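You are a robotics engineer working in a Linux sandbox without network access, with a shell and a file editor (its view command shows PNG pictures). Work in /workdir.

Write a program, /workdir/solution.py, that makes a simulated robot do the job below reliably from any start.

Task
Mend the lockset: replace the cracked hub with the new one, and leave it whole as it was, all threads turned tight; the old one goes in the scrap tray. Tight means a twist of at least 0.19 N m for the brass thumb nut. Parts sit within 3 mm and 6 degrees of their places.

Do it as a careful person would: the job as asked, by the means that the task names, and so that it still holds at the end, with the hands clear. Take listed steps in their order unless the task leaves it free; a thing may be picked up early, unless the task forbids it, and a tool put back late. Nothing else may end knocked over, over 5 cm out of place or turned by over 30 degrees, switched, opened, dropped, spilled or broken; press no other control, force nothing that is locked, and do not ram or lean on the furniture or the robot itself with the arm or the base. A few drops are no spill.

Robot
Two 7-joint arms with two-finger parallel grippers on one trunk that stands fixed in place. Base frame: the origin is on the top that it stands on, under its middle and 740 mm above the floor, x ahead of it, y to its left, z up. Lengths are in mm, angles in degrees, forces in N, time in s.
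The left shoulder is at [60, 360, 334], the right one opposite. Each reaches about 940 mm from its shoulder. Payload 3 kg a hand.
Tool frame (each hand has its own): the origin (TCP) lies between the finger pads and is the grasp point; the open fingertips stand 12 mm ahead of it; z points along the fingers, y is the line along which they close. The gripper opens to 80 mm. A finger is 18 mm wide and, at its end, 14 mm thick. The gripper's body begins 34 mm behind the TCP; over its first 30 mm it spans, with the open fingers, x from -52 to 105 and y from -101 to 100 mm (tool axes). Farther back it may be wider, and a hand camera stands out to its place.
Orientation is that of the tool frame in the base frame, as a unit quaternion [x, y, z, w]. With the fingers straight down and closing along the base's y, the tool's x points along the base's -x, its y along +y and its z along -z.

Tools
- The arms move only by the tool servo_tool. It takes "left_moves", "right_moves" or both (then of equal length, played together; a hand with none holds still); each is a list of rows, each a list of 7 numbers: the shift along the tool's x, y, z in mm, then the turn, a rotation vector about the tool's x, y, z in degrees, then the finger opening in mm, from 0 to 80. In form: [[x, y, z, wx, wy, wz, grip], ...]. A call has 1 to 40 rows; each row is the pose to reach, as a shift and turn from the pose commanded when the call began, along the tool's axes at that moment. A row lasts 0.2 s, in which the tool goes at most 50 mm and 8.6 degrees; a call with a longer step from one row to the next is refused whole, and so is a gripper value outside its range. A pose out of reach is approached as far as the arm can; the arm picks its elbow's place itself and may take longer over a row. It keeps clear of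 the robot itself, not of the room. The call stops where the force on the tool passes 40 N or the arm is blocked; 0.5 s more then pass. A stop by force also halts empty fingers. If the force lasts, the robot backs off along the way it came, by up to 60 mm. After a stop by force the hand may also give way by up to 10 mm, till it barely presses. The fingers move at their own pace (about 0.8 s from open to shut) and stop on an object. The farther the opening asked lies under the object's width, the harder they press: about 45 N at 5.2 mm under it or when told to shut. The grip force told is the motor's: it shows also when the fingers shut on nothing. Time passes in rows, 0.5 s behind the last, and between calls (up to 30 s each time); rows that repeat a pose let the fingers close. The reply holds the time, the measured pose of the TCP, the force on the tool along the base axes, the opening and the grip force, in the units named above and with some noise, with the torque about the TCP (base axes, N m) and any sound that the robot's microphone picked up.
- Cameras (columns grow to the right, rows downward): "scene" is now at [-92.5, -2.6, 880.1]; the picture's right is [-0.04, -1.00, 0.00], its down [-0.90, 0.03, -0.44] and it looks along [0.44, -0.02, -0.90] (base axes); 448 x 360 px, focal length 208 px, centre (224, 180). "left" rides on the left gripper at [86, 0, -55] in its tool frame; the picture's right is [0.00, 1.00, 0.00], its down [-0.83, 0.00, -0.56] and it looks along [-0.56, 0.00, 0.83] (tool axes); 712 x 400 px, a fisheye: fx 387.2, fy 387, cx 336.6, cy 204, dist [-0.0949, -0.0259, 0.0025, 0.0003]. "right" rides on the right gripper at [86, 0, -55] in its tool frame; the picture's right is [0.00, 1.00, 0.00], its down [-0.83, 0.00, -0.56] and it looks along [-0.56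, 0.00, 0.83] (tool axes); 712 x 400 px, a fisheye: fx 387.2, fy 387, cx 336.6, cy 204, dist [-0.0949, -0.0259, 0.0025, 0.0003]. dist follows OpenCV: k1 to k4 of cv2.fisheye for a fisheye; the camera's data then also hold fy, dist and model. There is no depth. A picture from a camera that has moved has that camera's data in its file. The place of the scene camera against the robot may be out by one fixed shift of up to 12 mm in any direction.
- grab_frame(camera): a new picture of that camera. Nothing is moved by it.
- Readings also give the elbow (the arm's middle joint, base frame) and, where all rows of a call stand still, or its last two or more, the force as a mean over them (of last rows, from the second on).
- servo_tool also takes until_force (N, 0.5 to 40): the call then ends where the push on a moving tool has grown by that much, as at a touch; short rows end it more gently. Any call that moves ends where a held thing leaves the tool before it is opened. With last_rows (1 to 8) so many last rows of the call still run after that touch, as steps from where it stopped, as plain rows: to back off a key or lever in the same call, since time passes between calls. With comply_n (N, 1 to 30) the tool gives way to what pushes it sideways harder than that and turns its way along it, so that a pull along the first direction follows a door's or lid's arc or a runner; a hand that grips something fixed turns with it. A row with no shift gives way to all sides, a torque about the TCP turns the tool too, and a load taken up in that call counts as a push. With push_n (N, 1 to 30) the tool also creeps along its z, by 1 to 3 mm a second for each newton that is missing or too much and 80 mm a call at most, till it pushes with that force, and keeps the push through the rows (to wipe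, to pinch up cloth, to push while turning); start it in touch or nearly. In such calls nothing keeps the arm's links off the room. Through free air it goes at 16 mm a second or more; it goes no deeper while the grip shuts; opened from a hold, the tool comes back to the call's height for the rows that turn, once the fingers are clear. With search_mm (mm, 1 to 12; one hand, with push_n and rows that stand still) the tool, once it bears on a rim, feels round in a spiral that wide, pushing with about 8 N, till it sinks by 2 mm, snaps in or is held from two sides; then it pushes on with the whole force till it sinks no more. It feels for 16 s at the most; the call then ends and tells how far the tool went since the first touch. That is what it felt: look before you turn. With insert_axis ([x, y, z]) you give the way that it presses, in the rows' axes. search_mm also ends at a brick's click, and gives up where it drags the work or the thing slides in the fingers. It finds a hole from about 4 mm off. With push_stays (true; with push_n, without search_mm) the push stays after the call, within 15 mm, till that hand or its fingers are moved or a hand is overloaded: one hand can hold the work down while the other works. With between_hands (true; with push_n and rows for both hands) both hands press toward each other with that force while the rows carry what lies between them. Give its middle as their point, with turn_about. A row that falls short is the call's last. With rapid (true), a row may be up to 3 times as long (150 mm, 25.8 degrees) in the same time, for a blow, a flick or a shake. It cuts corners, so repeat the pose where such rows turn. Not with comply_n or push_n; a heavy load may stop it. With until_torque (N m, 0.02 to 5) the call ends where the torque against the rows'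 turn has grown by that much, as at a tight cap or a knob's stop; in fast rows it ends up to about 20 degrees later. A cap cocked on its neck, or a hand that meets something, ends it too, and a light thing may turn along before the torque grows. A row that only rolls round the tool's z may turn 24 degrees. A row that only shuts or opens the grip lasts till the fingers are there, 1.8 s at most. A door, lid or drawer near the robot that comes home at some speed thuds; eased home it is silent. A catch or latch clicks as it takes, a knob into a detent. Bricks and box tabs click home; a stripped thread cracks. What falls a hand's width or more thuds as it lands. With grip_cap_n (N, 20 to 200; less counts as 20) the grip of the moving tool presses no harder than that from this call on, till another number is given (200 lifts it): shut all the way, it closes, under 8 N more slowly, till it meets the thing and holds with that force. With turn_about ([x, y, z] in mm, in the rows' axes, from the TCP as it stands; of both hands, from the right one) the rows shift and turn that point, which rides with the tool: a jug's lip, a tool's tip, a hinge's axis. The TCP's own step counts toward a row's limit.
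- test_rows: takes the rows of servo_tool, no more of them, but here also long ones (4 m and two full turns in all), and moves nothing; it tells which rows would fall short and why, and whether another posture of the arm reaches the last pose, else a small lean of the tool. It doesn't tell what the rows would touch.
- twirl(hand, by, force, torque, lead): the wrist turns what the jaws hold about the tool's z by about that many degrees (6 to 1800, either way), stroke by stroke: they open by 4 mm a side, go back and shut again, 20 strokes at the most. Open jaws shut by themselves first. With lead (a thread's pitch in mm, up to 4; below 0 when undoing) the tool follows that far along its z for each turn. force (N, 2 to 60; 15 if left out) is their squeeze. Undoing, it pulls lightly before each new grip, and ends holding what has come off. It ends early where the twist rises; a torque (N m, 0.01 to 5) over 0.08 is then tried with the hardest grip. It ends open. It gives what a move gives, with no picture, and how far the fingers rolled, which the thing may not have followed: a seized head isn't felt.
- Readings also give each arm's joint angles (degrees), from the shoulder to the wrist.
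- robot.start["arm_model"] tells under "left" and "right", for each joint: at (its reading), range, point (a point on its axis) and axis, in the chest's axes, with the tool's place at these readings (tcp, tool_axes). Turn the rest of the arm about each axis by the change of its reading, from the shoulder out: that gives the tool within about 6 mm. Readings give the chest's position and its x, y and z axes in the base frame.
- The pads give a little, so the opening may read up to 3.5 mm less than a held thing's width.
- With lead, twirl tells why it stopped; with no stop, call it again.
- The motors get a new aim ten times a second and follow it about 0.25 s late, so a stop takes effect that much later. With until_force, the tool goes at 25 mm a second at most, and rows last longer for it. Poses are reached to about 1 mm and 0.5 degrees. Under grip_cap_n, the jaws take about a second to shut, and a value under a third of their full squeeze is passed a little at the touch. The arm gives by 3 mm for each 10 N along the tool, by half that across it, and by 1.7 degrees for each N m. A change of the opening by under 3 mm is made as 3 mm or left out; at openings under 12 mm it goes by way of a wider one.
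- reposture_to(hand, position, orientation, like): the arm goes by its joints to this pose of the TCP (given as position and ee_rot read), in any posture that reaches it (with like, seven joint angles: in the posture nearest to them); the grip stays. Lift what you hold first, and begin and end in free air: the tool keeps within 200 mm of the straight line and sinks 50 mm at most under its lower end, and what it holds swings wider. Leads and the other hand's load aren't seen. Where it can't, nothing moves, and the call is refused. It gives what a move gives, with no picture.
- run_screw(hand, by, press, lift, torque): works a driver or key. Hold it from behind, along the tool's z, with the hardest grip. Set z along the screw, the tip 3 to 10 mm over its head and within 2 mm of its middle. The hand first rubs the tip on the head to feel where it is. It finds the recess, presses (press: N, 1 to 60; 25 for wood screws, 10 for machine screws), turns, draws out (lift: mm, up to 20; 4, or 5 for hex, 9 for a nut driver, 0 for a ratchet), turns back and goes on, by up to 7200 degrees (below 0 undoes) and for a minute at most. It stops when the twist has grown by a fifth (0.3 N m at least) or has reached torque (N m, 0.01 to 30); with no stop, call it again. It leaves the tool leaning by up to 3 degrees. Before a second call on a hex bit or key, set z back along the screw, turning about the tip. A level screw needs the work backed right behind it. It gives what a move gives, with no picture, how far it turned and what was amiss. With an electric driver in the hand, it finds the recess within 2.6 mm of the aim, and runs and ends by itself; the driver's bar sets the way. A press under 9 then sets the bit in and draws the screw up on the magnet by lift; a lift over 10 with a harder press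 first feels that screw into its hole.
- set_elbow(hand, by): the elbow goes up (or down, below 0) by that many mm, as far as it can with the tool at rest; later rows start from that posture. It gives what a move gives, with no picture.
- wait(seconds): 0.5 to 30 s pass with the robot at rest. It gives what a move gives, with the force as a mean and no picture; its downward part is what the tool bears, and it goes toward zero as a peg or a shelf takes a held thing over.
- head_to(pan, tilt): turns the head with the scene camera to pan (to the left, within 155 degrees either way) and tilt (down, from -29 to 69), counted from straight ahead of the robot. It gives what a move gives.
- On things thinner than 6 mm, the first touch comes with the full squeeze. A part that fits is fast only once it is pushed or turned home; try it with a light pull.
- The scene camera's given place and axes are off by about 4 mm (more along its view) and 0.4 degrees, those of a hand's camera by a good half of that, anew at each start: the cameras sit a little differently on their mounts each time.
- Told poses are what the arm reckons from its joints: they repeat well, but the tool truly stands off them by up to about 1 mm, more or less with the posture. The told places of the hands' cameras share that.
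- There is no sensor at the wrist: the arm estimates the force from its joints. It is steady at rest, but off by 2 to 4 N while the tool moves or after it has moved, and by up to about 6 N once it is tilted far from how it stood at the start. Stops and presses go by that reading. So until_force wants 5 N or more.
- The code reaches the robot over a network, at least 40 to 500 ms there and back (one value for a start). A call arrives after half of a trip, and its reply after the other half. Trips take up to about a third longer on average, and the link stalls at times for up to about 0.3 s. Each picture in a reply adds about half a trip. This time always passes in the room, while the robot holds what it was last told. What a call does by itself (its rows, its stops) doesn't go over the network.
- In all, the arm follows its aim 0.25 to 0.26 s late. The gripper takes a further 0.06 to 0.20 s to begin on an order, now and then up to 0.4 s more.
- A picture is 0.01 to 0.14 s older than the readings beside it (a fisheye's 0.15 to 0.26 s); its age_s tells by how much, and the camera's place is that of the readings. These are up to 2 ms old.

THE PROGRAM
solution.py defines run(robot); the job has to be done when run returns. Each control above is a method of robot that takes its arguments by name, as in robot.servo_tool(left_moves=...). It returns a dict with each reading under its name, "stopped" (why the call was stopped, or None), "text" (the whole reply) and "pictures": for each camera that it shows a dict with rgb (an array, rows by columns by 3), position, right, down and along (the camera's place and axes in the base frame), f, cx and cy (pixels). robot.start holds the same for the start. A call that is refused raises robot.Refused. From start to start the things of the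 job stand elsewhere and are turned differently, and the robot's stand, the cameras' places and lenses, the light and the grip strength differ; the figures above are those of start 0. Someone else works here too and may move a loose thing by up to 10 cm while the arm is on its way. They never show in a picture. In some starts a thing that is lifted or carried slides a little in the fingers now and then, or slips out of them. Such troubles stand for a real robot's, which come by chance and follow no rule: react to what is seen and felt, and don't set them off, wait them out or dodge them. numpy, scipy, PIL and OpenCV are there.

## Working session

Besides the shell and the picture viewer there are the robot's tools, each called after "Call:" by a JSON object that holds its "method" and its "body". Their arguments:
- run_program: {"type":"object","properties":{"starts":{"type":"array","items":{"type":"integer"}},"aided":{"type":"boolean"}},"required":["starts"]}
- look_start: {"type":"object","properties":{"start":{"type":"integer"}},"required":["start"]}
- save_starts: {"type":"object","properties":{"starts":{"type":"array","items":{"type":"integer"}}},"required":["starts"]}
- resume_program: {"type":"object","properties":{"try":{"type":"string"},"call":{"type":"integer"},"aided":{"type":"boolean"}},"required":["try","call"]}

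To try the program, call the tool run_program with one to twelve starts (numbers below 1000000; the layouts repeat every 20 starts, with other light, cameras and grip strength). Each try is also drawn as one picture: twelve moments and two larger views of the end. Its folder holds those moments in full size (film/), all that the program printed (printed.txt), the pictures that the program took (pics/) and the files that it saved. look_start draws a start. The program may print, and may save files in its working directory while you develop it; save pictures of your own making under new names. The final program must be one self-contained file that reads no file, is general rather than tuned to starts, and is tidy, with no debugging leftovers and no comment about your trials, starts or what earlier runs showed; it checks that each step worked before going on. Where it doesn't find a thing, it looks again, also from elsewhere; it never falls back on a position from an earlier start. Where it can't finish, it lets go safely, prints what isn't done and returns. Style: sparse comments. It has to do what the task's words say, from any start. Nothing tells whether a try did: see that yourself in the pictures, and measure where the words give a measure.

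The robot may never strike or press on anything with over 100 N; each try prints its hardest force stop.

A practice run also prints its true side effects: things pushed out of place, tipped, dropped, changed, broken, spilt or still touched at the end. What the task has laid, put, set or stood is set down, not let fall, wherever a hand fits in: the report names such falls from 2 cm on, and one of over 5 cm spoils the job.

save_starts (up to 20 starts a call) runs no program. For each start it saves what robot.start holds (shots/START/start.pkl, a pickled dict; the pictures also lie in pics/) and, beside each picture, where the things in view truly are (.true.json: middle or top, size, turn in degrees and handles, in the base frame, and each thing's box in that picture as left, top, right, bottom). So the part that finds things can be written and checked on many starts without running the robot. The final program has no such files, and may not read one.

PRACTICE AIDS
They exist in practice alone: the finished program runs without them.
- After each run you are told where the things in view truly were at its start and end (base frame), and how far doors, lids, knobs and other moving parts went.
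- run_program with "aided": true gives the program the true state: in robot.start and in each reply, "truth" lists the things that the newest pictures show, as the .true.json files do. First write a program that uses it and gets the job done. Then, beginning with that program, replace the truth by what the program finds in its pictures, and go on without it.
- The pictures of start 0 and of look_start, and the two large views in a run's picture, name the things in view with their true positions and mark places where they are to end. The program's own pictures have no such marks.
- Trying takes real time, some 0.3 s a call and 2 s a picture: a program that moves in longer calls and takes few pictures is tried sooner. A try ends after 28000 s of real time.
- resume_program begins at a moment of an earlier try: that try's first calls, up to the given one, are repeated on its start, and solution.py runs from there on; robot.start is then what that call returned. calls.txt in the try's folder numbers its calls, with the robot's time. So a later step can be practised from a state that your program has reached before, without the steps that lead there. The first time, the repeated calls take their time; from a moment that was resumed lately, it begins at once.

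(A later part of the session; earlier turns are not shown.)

Call:
{"method": "run_program", "body": {"starts": [2,3,4,5,6,7,8,9], "aided": true}}

```text
start 2: the program ran to its end; ended at 441 s after 258 calls; force stops 0; side effects: none; picture: runs/011_start2/film.png
truly, at the start (base frame, mm): new hub middle [358.0, -132.0, 31.0], turned -146.0 degrees; lock cover middle [375.0, 120.0, 49.0], turned -90.0 degrees; knob rose middle [375.0, 88.0, 49.0], turned -90.0 degrees; porcelain door knob middle [375.0, 88.0, 64.0], turned -90.0 degrees; brass thumb nut middle [339.0, 181.0, 50.0], turned -90.0 degrees; brass thumb nut middle [411.0, 59.0, 50.0], turned -90.0 degrees; scrap tray top [455.0, -195.0, 16.0], turned -90.0 degrees; scrap tray middle [455.0, -195.0, 23.0], turned -90.0 degrees; lock leaflet middle [655.0, 120.0, 133.0], turned -90.0 degrees; lock case middle [375.0, 129.0, 34.0], turned -90.0 degrees; lock work board middle [375.0, 120.0, 24.0], turned -90.0 degrees; drop cloth middle [479.0, -439.0, 25.0], its own corners [[558.0, -536.0, 7.0], [511.0, -442.0, 1.0], [560.0, -362.0, 40.0], [396.0, -436.0, 3.0]], 16% lying open
truly, at the end (base frame, mm): new hub middle [374.0, 88.0, 35.0], turned -89.0 degrees; lock cover middle [375.0, 121.0, 49.0], turned -89.0 degrees; knob rose middle [375.0, -9.0, 18.0], turned -90.0 degrees; porcelain door knob middle [475.0, 421.0, 57.0], turned -90.0 degrees; brass thumb nut middle [479.0, 32.0, 19.0], turned -21.0 degrees; brass thumb nut middle [361.0, 234.0, 25.0], turned -75.0 degrees; cracked hub middle [455.0, -195.0, 35.0], turned -90.0 degrees; scrap tray top [455.0, -195.0, 16.0], turned -90.0 degrees; drop cloth middle [479.0, -439.0, 25.0], its own corners [[558.0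, -536.0, 7.0], [511.0, -442.0, 1.0], [560.0, -362.0, 40.0], [396.0, -436.0, 3.0]], 16% lying open; filler spreader middle [881.0, -407.0, 169.0], turned 95.0 degrees; scrap tray middle [455.0, -195.0, 23.0], turned -90.0 degrees
3] 429s r servo 10  [460.1 339.3  85.   90.    0.2  -0. ] j7 -36 F [-1.4, -0.6, -1.0] w 33.1 0.0  
Trying again: the right hand fell short of its goal.
[254] 432s r servo 9  [410.   59.4  86.5  90.2   0.1  -0.2] j7 -79 F [0.9, 0.9, -0.2] w 33.1 0.0  
[255] PIC right hub [374, 88, 35] -89 0; cover [375, 121, 49] -89 0; rose [375, -9, 18] -90 0; knob [475, 421, 57] -90 0; nut [479, 32, 19] -21 0; nut [361, 234, 25] -75 90; tray [455, -195, 23] -90 0
  * peg stud [409.56  59.32  43.     0.21   0.     0.  ] [-0.34 -0.18  0.    0.    0.    0.  ] 0.97
[256] 434s r servo 10  [460.4 337.7  83.1  90.2  -0.2  -0.1] j7 -38 F [-1.8, 0.9, 1.0] w 33.1 0.1  
Stopped: the right hand fell short of its goal. Not done: put a nut on, tighten it, put a nut on, tighten it, fit the rose, fit the knob.
[257] 435s l servo 1  [479.8 503.1 335.2  -0.1   0.3  -0. ] j7 -16 F [-1.0, 0.7, -1.6] w 75.7 0.0  
[258] 441s r servo 20  [ 481.4 -503.4  334.4   29.9    0.2    0.2] j7 -73 F [-1.0, 0.1, 0.2] w 33.1 0.0  






















































































































































































































































































































































































































































































































































































































































































































































































































































































































































































































































































































































































































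





































































































































































































































































































































END

start 3: the program ran to its end; ended at 792 s after 382 calls; force stops 0; side effects: none; picture: runs/011_start3/film.png
truly, at the start (base frame, mm): new hub middle [280.0, -17.0, 31.0], turned 159.0 degrees; lock cover middle [375.0, 120.0, 49.0], turned -90.0 degrees; knob rose middle [375.0, 88.0, 49.0], turned -90.0 degrees; porcelain door knob middle [375.0, 88.0, 64.0], turned -90.0 degrees; brass thumb nut middle [339.0, 181.0, 50.0], turned -90.0 degrees; brass thumb nut middle [411.0, 59.0, 50.0], turned -90.0 degrees; scrap tray top [391.0, -163.0, 16.0], turned -169.0 degrees; scrap tray middle [391.0, -163.0, 23.0], turned -169.0 degrees; lock leaflet middle [655.0, 120.0, 133.0], turned -90.0 degrees; lock case middle [375.0, 128.0, 34.0], turned -90.0 degrees; drop cloth middle [478.0, -440.0, 25.0], its own corners [[558.0, -537.0, 7.0], [511.0, -443.0, 1.0], [560.0, -362.0, 40.0], [396.0, -436.0, 3.0]], 16% lying open; lock work board middle [375.0, 120.0, 24.0], turned -90.0 degrees; paint brush middle [1002.0, -82.0, 167.0], turned 170.0 degrees
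truly, at the end (base frame, mm): lock cover middle [375.0, 120.0, 49.0], turned -90.0 degrees; knob rose middle [375.0, 88.0, 49.0], turned -90.0 degrees; porcelain door knob middle [375.0, 87.0, 64.0], turned -89.0 degrees; brass thumb nut middle [339.0, 180.0, 52.0], turned -93.0 degrees; brass thumb nut middle [411.0, 59.0, 50.0], turned -114.0 degrees; cracked hub middle [391.0, -164.0, 35.0], turned -89.0 degrees; scrap tray top [391.0, -163.0, 16.0], turned -169.0 degrees; drop cloth middle [478.0, -440.0, 25.0], its own corners [[558.0, -537.0, 7.0], [511.0, -443.0, 1.0], [560.0, -362.0, 40.0], [396.0, -436.0, 3.0]], 16% lying open; filler spreader middle [881.0, -407.0, 169.0], turned 95.0 degrees
topped in row 8 (left hand): the force on the tool changed by as much as was asked;  
  * insert knob [-0.65 -0.22 -0.1  -0.15  0.23 -0.23]
[377] 785s l servo 1  [373.6  89.2  92.9   0.7   0.2  -0.2] j7 50 F [0.9, -2.4, -0.6] w 76.0 0.1  
[378] 786s l servo 2  [373.   89.9 134.6   0.8   0.1  -0.2] j7 42 F [-1.3, -3.0, 0.8] w 76.0 0.0  
[379] 788s l servo 3  [375.1  88.6 134.5   0.7   0.1   0.3] j7 42 F [0.7, -2.3, -0.2] w 76.0 0.1  
[380] PIC left hub [375, 88, 35] -89 0; cover [375, 120, 49] -90 0; rose [375, 88, 49] -90 0; knob [375, 87, 64] -89 0; nut [339, 180, 52] -93 0; nut [411, 59, 50] -114 0; hub [391, -164, 35] -89 0; tray [391, -163, 23] -169 0
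  * confirm knob [373.69  88.58  23.5    0.88   0.     0.  ] [-0.59 -0.46  0.    0.    0.    0.  ] 0.66
The lock is mended.
[381] 791s l servo 11  [478.8 505.3 335.5   0.   -0.1  -0.1] j7 -17 F [1.8, -2.6, -1.1] w 76.0 0.1  
[382] 792s r servo 1  [ 479.8 -504.6  334.9   30.1    0.2   -0.2] j7 -48 F [-0.8, -0.8, -1.0] w 58.0 0.1  




























































































































































































































































































































































































































































































































































































































































































































































































































































































































































































































































































































































































































































































































































































































































































































































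END

start 4: the program ran to its end; ended at 744 s after 422 calls; force stops 1, the hardest at 40 N; side effects: none; picture: runs/011_start4/film.png
truly, at the start (base frame, mm): new hub middle [255.0, 56.0, 31.0], turned 36.0 degrees; lock cover middle [375.0, 220.0, 49.0], turned -90.0 degrees; knob rose middle [375.0, 188.0, 49.0], turned -90.0 degrees; porcelain door knob middle [375.0, 188.0, 64.0], turned -90.0 degrees; brass thumb nut middle [339.0, 281.0, 50.0], turned -90.0 degrees; brass thumb nut middle [411.0, 159.0, 50.0], turned -90.0 degrees; scrap tray top [382.0, -54.0, 16.0], turned -4.0 degrees; scrap tray middle [382.0, -54.0, 23.0], turned -4.0 degrees; lock leaflet middle [655.0, 220.0, 133.0], turned -90.0 degrees; lock case middle [375.0, 228.0, 34.0], turned -90.0 degrees; lock work board middle [375.0, 220.0, 24.0], turned -90.0 degrees; drop cloth middle [478.0, -340.0, 25.0], its own corners [[558.0, -437.0, 7.0], [511.0, -343.0, 1.0], [560.0, -262.0, 40.0], [396.0, -336.0, 3.0]], 16% lying open; wax tin middle [940.0, 460.0, 175.0], turned 90.0 degrees
truly, at the end (base frame, mm): lock cover middle [379.0, 220.0, 48.0], turned -90.0 degrees; knob rose middle [380.0, 189.0, 49.0], turned -89.0 degrees; porcelain door knob middle [379.0, 189.0, 64.0], turned -89.0 degrees; brass thumb nut middle [343.0, 281.0, 50.0], turned -66.0 degrees; brass thumb nut middle [415.0, 159.0, 50.0], turned -98.0 degrees; cracked hub middle [384.0, -54.0, 35.0], turned -90.0 degrees; scrap tray top [384.0, -54.0, 16.0], turned -4.0 degrees; drop cloth middle [478.0, -340.0, 25.0], its own corners [[558.0, -437.0, 7.0], [511.0, -343.0, 1.0], [560.0, -262.0, 40.0], [396.0, -336.0, 3.0]], 16% lying open; lock leaflet middle [655.0, 220.0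, 133.0], turned -90.0 degrees; lock case middle [379.0, 228.0, 34.0], turned -90.0 degrees; lock work board middle [379.0, 219.0, 24.0], turned -90.0 degrees
8.0 stopped in row 9 (left hand): the force on the tool changed by as much as was asked;  
  * insert knob [ 0.27 -0.04 -0.2   0.35  0.11  0.12]
[417] 738s l servo 1  [377.9 188.9  92.1   1.   -0.    0.1] j7 31 F [0.7, 1.0, -0.4] w 76.0 0.0  
[418] 739s l servo 2  [377.3 188.2 135.7   0.9  -0.1  -0.1] j7 24 F [-0.6, -0.4, -1.9] w 76.0 0.0  
[419] 740s l servo 3  [378.  190.2 134.5   0.5  -0.1  -0.1] j7 23 F [-0.5, -0.5, -1.1] w 76.0 0.1  
[420] PIC left hub [379, 188, 35] 91 0; cover [379, 220, 48] -90 0; rose [380, 189, 49] -89 0; knob [379, 189, 64] -89 0; nut [343, 281, 50] -66 0; nut [415, 159, 50] -98 0; hub [384, -54, 35] -90 0; tray [384, -54, 23] -4 0
  * confirm knob [377.32 189.73  23.5    0.54   0.     0.  ] [-0.75 -0.01  0.    0.    0.    0.  ] 0.74
The lock is mended.
[421] 743s l servo 9  [480.9 503.7 335.9   0.1   0.2  -0.1] j7 -17 F [0.1, 0.3, -2.4] w 76.0 0.0  
[422] 744s r servo 1  [ 480.4 -503.   334.9   30.3    0.    -0. ] j7 -46 F [0.3, -1.9, 1.1] w 58.1 0.0  





























































































































































































































































































































































































































































































































































































































































































































































































































































































































































































































































































































































































































































































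






























































































































































































































































END

start 5: the program ran to its end; ended at 731 s after 389 calls; force stops 2, the hardest at 40 N; side effects: none; picture: runs/011_start5/film.png
truly, at the start (base frame, mm): new hub middle [219.0, -61.0, 31.0], turned -142.0 degrees; lock cover middle [325.0, 70.0, 49.0], turned -90.0 degrees; knob rose middle [325.0, 38.0, 49.0], turned -90.0 degrees; porcelain door knob middle [325.0, 38.0, 64.0], turned -90.0 degrees; brass thumb nut middle [289.0, 131.0, 50.0], turned -90.0 degrees; brass thumb nut middle [361.0, 9.0, 50.0], turned -90.0 degrees; scrap tray top [342.0, -146.0, 16.0], turned 46.0 degrees; filler spreader middle [831.0, -457.0, 169.0], turned 95.0 degrees; lock leaflet middle [608.0, 108.0, 133.0], turned -91.0 degrees; paint brush middle [952.0, -132.0, 167.0], turned 170.0 degrees; lock case middle [325.0, 79.0, 34.0], turned -90.0 degrees; lock work board middle [325.0, 70.0, 24.0], turned -90.0 degrees; drop cloth middle [429.0, -489.0, 25.0], its own corners [[508.0, -586.0, 7.0], [461.0, -492.0, 1.0], [510.0, -412.0, 40.0], [346.0, -486.0, 3.0]], 16% lying open; mud pan middle [1000.0, -450.0, 190.0], turned 90.0 degrees
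truly, at the end (base frame, mm): lock cover middle [326.0, 71.0, 48.0], turned -90.0 degrees; knob rose middle [328.0, 38.0, 49.0], turned -90.0 degrees; porcelain door knob middle [327.0, 38.0, 64.0], turned -89.0 degrees; brass thumb nut middle [290.0, 131.0, 50.0], turned -85.0 degrees; brass thumb nut middle [362.0, 9.0, 50.0], turned -94.0 degrees; cracked hub middle [343.0, -147.0, 35.0], turned -90.0 degrees; scrap tray top [343.0, -145.0, 16.0], turned 46.0 degrees; drop cloth middle [429.0, -489.0, 25.0], its own corners [[508.0, -586.0, 7.0], [461.0, -492.0, 1.0], [510.0, -412.0, 40.0], [346.0, -486.0, 3.0]], 16% lying open; filler spreader middle [831.0, -457.0, 169.0], turned 95.0 degrees; small spray bottle middle [840.0, 650.0, 272.0], turned 90.0 degrees; wax pad middle [880.0, 470.0, 175.0]
 w 52.9 38.0 stopped in row 8 (left hand): the force on the tool changed by as much as was asked;  
  * insert knob [ 0.16  0.13 -0.3   0.22  0.   -0.34]
[384] 723s l servo 1  [325.8  37.8  92.1   0.5   0.   -0.3] j7 66 F [0.0, 0.2, 2.9] w 75.9 0.0  
[385] 724s l servo 2  [325.8  37.5 134.8   0.5   0.   -0.3] j7 52 F [-1.2, 0.3, 1.5] w 75.9 0.0  
[386] 726s l servo 3  [326.9  36.5 134.9   0.    0.    0.2] j7 51 F [-1.5, 0.6, 2.1] w 75.9 0.0  
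[387] PIC left hub [327, 38, 35] -89 0; cover [326, 71, 48] -90 0; rose [328, 38, 49] -90 0; knob [327, 38, 64] -89 0; nut [290, 131, 50] -85 0; nut [362, 9, 50] -94 0; hub [343, -147, 35] -90 0; tray [343, -145, 23] 46 0
  * confirm knob [325.69  37.09  23.5    0.27   0.     0.  ] [-0.89  0.24  0.    0.    0.    0.  ] 0.74
The lock is mended.
[388] 730s l servo 12  [479.  503.8 336.2   0.    0.    0.2] j7 -19 F [0.2, 0.3, 1.9] w 75.9 0.1  
[389] 730s r servo 1  [ 480.  -503.4  334.5   30.3   -0.2   -0.1] j7 -48 F [0.3, 0.2, 0.4] w 58.1 0.0  




























































































































































































































































































































































































































































































































































































































































































































































































































































































































































































































































































































































































































































































































































































































































































































































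END

start 6: the program ran to its end; ended at 697 s after 400 calls; force stops 0; side effects: none; picture: runs/011_start6/film.png
truly, at the start (base frame, mm): new hub middle [345.0, -61.0, 31.0], turned -99.0 degrees; lock cover middle [375.0, 70.0, 49.0], turned -90.0 degrees; knob rose middle [375.0, 38.0, 49.0], turned -90.0 degrees; porcelain door knob middle [375.0, 38.0, 64.0], turned -90.0 degrees; brass thumb nut middle [339.0, 131.0, 50.0], turned -90.0 degrees; brass thumb nut middle [411.0, 9.0, 50.0], turned -90.0 degrees; scrap tray top [455.0, -245.0, 16.0], turned -90.0 degrees; lock leaflet middle [658.0, 91.0, 133.0], turned -90.0 degrees; lock case middle [375.0, 78.0, 34.0], turned -90.0 degrees; lock work board middle [375.0, 70.0, 24.0], turned -90.0 degrees; scrap tray middle [455.0, -245.0, 23.0], turned -90.0 degrees; filler spreader middle [881.0, -457.0, 169.0], turned 95.0 degrees; drop cloth middle [478.0, -490.0, 25.0], its own corners [[558.0, -587.0, 7.0], [511.0, -493.0, 1.0], [560.0, -412.0, 40.0], [396.0, -486.0, 3.0]], 16% lying open
truly, at the end (base frame, mm): lock cover middle [377.0, 70.0, 49.0], turned -90.0 degrees; knob rose middle [375.0, 37.0, 49.0], turned -90.0 degrees; porcelain door knob middle [375.0, 37.0, 64.0], turned -90.0 degrees; brass thumb nut middle [340.0, 129.0, 54.0], turned 144.0 degrees; brass thumb nut middle [412.0, 7.0, 50.0], turned -114.0 degrees; cracked hub middle [457.0, -248.0, 35.0], turned -89.0 degrees; scrap tray top [456.0, -246.0, 16.0], turned -90.0 degrees; drop cloth middle [478.0, -490.0, 25.0], its own corners [[558.0, -587.0, 7.0], [511.0, -493.0, 1.0], [560.0, -412.0, 40.0], [396.0, -486.0, 3.0]], 16% lying open; scrap tray middle [456.0, -246.0, 23.0], turned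 -90.0 degrees; filler spreader middle [881.0, -457.0, 169.0], turned 95.0 degrees; small spray bottle middle [890.0, 650.0, 272.0], turned 90.0 degrees
 stopped in row 8 (left hand): the force on the tool changed by as much as was asked;  
  * insert knob [ 0.38  0.41 -0.1  -0.4  -0.   -0.23]
[395] 691s l servo 1  [373.7  37.1  92.   -0.2  -0.   -0.2] j7 69 F [-1.3, -0.8, -1.0] w 75.6 0.2  
[396] 692s l servo 2  [373.5  36.8 135.4  -0.2  -0.   -0.2] j7 58 F [1.0, -1.9, -3.1] w 75.6 0.1  
[397] 693s l servo 3  [374.9  37.6 134.1   0.3   0.1   0.3] j7 58 F [-0.9, 0.4, -2.7] w 75.6 0.0  
[398] PIC left hub [375, 37, 35] -90 0; cover [377, 70, 49] -90 0; rose [375, 37, 49] -90 0; knob [375, 37, 64] -90 0; nut [340, 129, 54] 144 0; nut [412, 7, 50] -114 0; hub [457, -248, 35] -89 0; tray [456, -246, 23] -90 0
  * confirm knob [374.11  38.63  23.5    0.14   0.     0.  ] [-0.6   0.98  0.    0.    0.    0.  ] 0.69
The lock is mended.
[399] 696s l servo 12  [479.1 504.1 336.1  -0.1  -0.2  -0.3] j7 -24 F [-0.3, 0.1, -2.0] w 75.6 0.0  
[400] 697s r servo 1  [ 480.  -504.   334.8   30.3    0.2    0.1] j7 -49 F [-0.9, -1.8, -3.2] w 58.1 0.1  



































































































































































































































































































































































































































































































































































































































































































































































































































































































































































































































































































































































































































































































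
























































































































































































































































END

start 7: the program ran to its end; ended at 794 s after 358 calls; force stops 0; side effects: none; picture: runs/011_start7/film.png
truly, at the start (base frame, mm): new hub middle [320.0, -2.0, 31.0], turned 16.0 degrees; lock cover middle [375.0, 170.0, 49.0], turned -90.0 degrees; knob rose middle [375.0, 138.0, 49.0], turned -90.0 degrees; porcelain door knob middle [375.0, 138.0, 64.0], turned -90.0 degrees; brass thumb nut middle [339.0, 231.0, 50.0], turned -90.0 degrees; brass thumb nut middle [411.0, 109.0, 50.0], turned -90.0 degrees; scrap tray top [455.0, -145.0, 16.0], turned -90.0 degrees; lock case middle [375.0, 178.0, 34.0], turned -90.0 degrees; lock leaflet middle [659.0, 157.0, 133.0], turned -89.0 degrees; lock work board middle [375.0, 170.0, 24.0], turned -90.0 degrees; paint brush middle [1002.0, -32.0, 167.0], turned 170.0 degrees; scrap tray middle [455.0, -145.0, 23.0], turned -90.0 degrees; filler spreader middle [881.0, -357.0, 169.0], turned 95.0 degrees; drop cloth middle [478.0, -390.0, 25.0], its own corners [[558.0, -487.0, 7.0], [511.0, -393.0, 1.0], [560.0, -312.0, 40.0], [396.0, -386.0, 3.0]], 16% lying open
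truly, at the end (base frame, mm): lock cover middle [377.0, 171.0, 48.0], turned -90.0 degrees; knob rose middle [377.0, 140.0, 49.0], turned -91.0 degrees; porcelain door knob middle [376.0, 139.0, 64.0], turned -90.0 degrees; brass thumb nut middle [340.0, 232.0, 50.0], turned -58.0 degrees; brass thumb nut middle [412.0, 110.0, 50.0], turned -92.0 degrees; cracked hub middle [456.0, -145.0, 35.0], turned -89.0 degrees; scrap tray top [456.0, -145.0, 16.0], turned -90.0 degrees; drop cloth middle [478.0, -390.0, 25.0], its own corners [[558.0, -487.0, 7.0], [511.0, -393.0, 1.0], [560.0, -312.0, 40.0], [396.0, -386.0, 3.0]], 16% lying open
pped in row 8 (left hand): the force on the tool changed by as much as was asked;  
  * insert knob [-0.39  0.38 -0.3  -0.08  0.34  0.  ]
[353] 786s l servo 1  [375.2 139.7  91.8   0.5   0.3   0. ] j7 40 F [-0.2, -0.7, 1.1] w 75.8 0.1  
[354] 787s l servo 2  [375.2 139.7 134.8   0.5   0.2   0. ] j7 33 F [-0.5, -1.3, -1.6] w 75.8 0.0  
[355] 789s l servo 3  [375.3 139.7 135.1   0.5   0.3   0. ] j7 33 F [-0.5, -1.1, -1.8] w 75.8 0.0  
[356] PIC left hub [376, 139, 35] 90 0; cover [377, 171, 48] -90 0; rose [377, 140, 49] -91 0; knob [376, 139, 64] -90 0; nut [340, 232, 50] -58 0; nut [412, 110, 50] -92 0; hub [456, -145, 35] -89 0; tray [456, -145, 23] -90 0
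  * confirm knob [374.8  139.19  23.5    0.4    0.     0.  ] [-0.65  0.03  0.    0.    0.    0.  ] 0.71
The lock is mended.
[357] 793s l servo 10  [480.5 505.3 333.2   0.2  -0.5  -0. ] j7 -16 F [0.2, -1.9, -1.3] w 75.8 0.1  
[358] 794s r servo 1  [ 480.3 -504.6  335.    29.9    0.1    0.3] j7 -48 F [-0.7, 0.0, -1.1] w 58.1 0.0  




























































































































































































































































































































































































































































































































































































































































































































































































































































































































































































































































































































































































































































































































































































































































































































































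END

start 8: the program ran to its end; ended at 667 s after 360 calls; force stops 2, the hardest at 40 N; side effects: none; picture: runs/011_start8/film.png
truly, at the start (base frame, mm): new hub middle [322.0, -12.0, 31.0], turned 95.0 degrees; lock cover middle [375.0, 170.0, 49.0], turned -90.0 degrees; knob rose middle [375.0, 138.0, 49.0], turned -90.0 degrees; porcelain door knob middle [375.0, 138.0, 64.0], turned -90.0 degrees; brass thumb nut middle [339.0, 231.0, 50.0], turned -90.0 degrees; brass thumb nut middle [411.0, 109.0, 50.0], turned -90.0 degrees; scrap tray top [455.0, -145.0, 16.0], turned -90.0 degrees; scrap tray middle [455.0, -145.0, 23.0], turned -90.0 degrees; lock leaflet middle [655.0, 170.0, 133.0], turned -90.0 degrees; drop cloth middle [478.0, -390.0, 25.0], its own corners [[558.0, -487.0, 7.0], [511.0, -393.0, 1.0], [560.0, -312.0, 40.0], [396.0, -386.0, 3.0]], 16% lying open; wax tin middle [940.0, 410.0, 175.0], turned 90.0 degrees; filler spreader middle [881.0, -357.0, 169.0], turned 95.0 degrees; lock case middle [375.0, 178.0, 34.0], turned -90.0 degrees; lock work board middle [375.0, 170.0, 24.0], turned -90.0 degrees; wax pad middle [930.0, 570.0, 175.0]
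truly, at the end (base frame, mm): lock cover middle [376.0, 170.0, 48.0], turned -89.0 degrees; knob rose middle [376.0, 138.0, 49.0], turned -91.0 degrees; porcelain door knob middle [376.0, 137.0, 64.0], turned -90.0 degrees; brass thumb nut middle [338.0, 231.0, 50.0], turned -61.0 degrees; brass thumb nut middle [412.0, 110.0, 50.0], turned -92.0 degrees; cracked hub middle [456.0, -144.0, 35.0], turned -90.0 degrees; scrap tray top [456.0, -145.0, 16.0], turned -90.0 degrees; drop cloth middle [478.0, -390.0, 25.0], its own corners [[558.0, -487.0, 7.0], [511.0, -393.0, 1.0], [560.0, -312.0, 40.0], [396.0, -386.0, 3.0]], 16% lying open
opped in row 8 (left hand): the force on the tool changed by as much as was asked;  
  * insert knob [ 0.31 -0.71  0.2   0.52  0.46  0.11]
[355] 660s l servo 1  [374.9 136.3  91.7  -0.3   0.5  -0. ] j7 41 F [-1.2, 0.8, 0.5] w 75.8 0.1  
[356] 661s l servo 2  [374.8 136.7 135.2  -0.5   0.5  -0. ] j7 32 F [-0.8, -0.9, 0.2] w 75.8 0.0  
[357] 662s l servo 3  [375.7 137.  134.9  -0.9  -0.1   0.1] j7 31 F [-1.8, -0.8, 0.1] w 75.8 0.0  
[358] PIC left hub [376, 138, 35] 90 0; cover [376, 170, 48] -89 0; rose [376, 138, 49] -91 0; knob [376, 137, 64] -90 0; nut [338, 231, 50] -61 0; nut [412, 110, 50] -92 0; hub [456, -144, 35] -90 0; tray [456, -145, 23] -90 0
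  * confirm knob [375.05 136.21  23.5   -0.68   0.     0.  ] [-0.53 -0.44  0.    0.    0.    0.  ] 0.74
The lock is mended.
[359] 665s l servo 10  [479.6 504.  334.5   0.    0.    0.2] j7 -17 F [-3.1, -2.1, -0.2] w 75.8 0.0  
[360] 667s r servo 1  [ 479.6 -504.8  335.7   30.2    0.2   -0.3] j7 -48 F [-0.2, -0.8, -1.3] w 58.1 0.0  




























































































































































































































































































































































































































































































































































































































































































































































































































































































































































































































































































































































































































































































































































































































































































































































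END

start 9: the program ran to its end; ended at 753 s after 379 calls; force stops 0; side effects: none; picture: runs/011_start9/film.png
truly, at the start (base frame, mm): new hub middle [335.0, 94.0, 31.0], turned 107.0 degrees; lock cover middle [375.0, 220.0, 49.0], turned -90.0 degrees; knob rose middle [375.0, 188.0, 49.0], turned -90.0 degrees; porcelain door knob middle [375.0, 188.0, 64.0], turned -90.0 degrees; brass thumb nut middle [339.0, 281.0, 50.0], turned -90.0 degrees; brass thumb nut middle [411.0, 159.0, 50.0], turned -90.0 degrees; scrap tray top [455.0, -95.0, 16.0], turned -90.0 degrees; scrap tray middle [455.0, -95.0, 23.0], turned -90.0 degrees; lock leaflet middle [655.0, 220.0, 133.0], turned -90.0 degrees; lock case middle [375.0, 229.0, 34.0], turned -90.0 degrees; lock work board middle [375.0, 220.0, 24.0], turned -90.0 degrees
truly, at the end (base frame, mm): lock cover middle [377.0, 220.0, 48.0], turned -90.0 degrees; knob rose middle [376.0, 188.0, 49.0], turned -91.0 degrees; porcelain door knob middle [376.0, 188.0, 64.0], turned -90.0 degrees; brass thumb nut middle [340.0, 281.0, 50.0], turned -59.0 degrees; brass thumb nut middle [411.0, 159.0, 50.0], turned -113.0 degrees; cracked hub middle [456.0, -95.0, 35.0], turned -90.0 degrees; scrap tray top [456.0, -94.0, 16.0], turned -90.0 degrees; drop cloth middle [479.0, -339.0, 25.0], its own corners [[558.0, -436.0, 7.0], [511.0, -342.0, 1.0], [560.0, -262.0, 40.0], [396.0, -336.0, 3.0]], 16% lying open; lock leaflet middle [655.0, 220.0, 133.0], turned -90.0 degrees; lock case middle [376.0, 229.0, 34.0], turned -90.0 degrees; lock work board middle [375.0, 220.0, 24.0], turned -90.0 degrees
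3 stopped in row 9 (left hand): the force on the tool changed by as much as was asked;  
  * insert knob [-0.04 -0.39  0.2  -0.1   0.    0.11]
[374] 746s l servo 1  [375.8 187.   92.4  -0.2   0.    0.1] j7 30 F [-0.8, -1.0, 0.8] w 75.8 0.0  
[375] 747s l servo 2  [375.7 187.6 135.4  -0.2   0.    0.1] j7 22 F [0.3, -2.1, -0.6] w 75.8 0.1  
[376] 748s l servo 3  [377.  185.9 134.6  -0.2   0.    0.1] j7 22 F [0.6, -2.5, -0.8] w 75.8 0.1  
[377] PIC left hub [376, 188, 35] 90 0; cover [377, 220, 48] -90 0; rose [376, 188, 49] -91 0; knob [376, 188, 64] -90 0; nut [340, 281, 50] -59 0; nut [411, 159, 50] -113 0; hub [456, -95, 35] -90 0; tray [456, -94, 23] -90 0
  * confirm knob [376.29 186.22  23.5   -0.14   0.     0.  ] [-0.5  -0.35  0.    0.    0.    0.  ] 0.74
The lock is mended.
[378] 751s l servo 9  [477.8 504.2 336.2   0.1   0.1  -0.5] j7 -18 F [0.5, -1.4, -0.7] w 75.8 0.0  
[379] 753s r servo 1  [ 479.5 -505.5  334.9   30.    -0.2    0.2] j7 -47 F [0.4, 0.2, -0.3] w 58.1 0.0  




























































































































































































































































































































































































































































































































































































































































































































































































































































































































































































































































































































































































































































































































































































































































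































































































END
```

```bash
cd /workdir; ls -l --time-style=full-iso runs/011_start*/printed.txt; wc -l src/*; cat src/build.sh
```

```text
-rw-r--r-- 1 agent agent 40160 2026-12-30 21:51:29.557542960 +0000 runs/011_start2/printed.txt
-rw-r--r-- 1 agent agent 57298 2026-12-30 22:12:51.921485370 +0000 runs/011_start3/printed.txt
-rw-r--r-- 1 agent agent 63116 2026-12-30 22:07:57.305628384 +0000 runs/011_start4/printed.txt
-rw-r--r-- 1 agent agent 58060 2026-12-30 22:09:19.793494897 +0000 runs/011_start5/printed.txt
-rw-r--r-- 1 agent agent 60565 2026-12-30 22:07:25.005500052 +0000 runs/011_start6/printed.txt
-rw-r--r-- 1 agent agent 53490 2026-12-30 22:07:53.925498753 +0000 runs/011_start7/printed.txt
-rw-r--r-- 1 agent agent 53555 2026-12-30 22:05:04.621506356 +0000 runs/011_start8/printed.txt
-rw-r--r-- 1 agent agent 55917 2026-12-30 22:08:52.057496142 +0000 runs/011_start9/printed.txt
  256 src/a_vision.py
   99 src/b_parts.py
   10 src/build.sh
  108 src/c_hand.py
  424 src/d_job.py
   51 src/z_dev.py
  948 total
#!/bin/bash
# build.sh [dev|final] [run first last]
cd /workdir/src
if [ "$1" = final ]; then cat a_vision.py b_parts.py c_hand.py d_job.py | grep -v '^ *note(' > ../solution.py
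else cat a_vision.py b_parts.py c_hand.py d_job.py z_dev.py > ../solution.py
  if [ -n "$2" ]; then python -c "
import pickle
b=open('/workdir/runs/$2/state$3.pkl','rb').read(); print('FIRST, LAST, STATE =', $3, ',', ${4:-99}, ',', repr(b)); import sys; print('resume at call', pickle.loads(b)['calls'], file=sys.stderr)" >> ../solution.py; fi
fi
python -m py_compile ../solution.py && echo built
```

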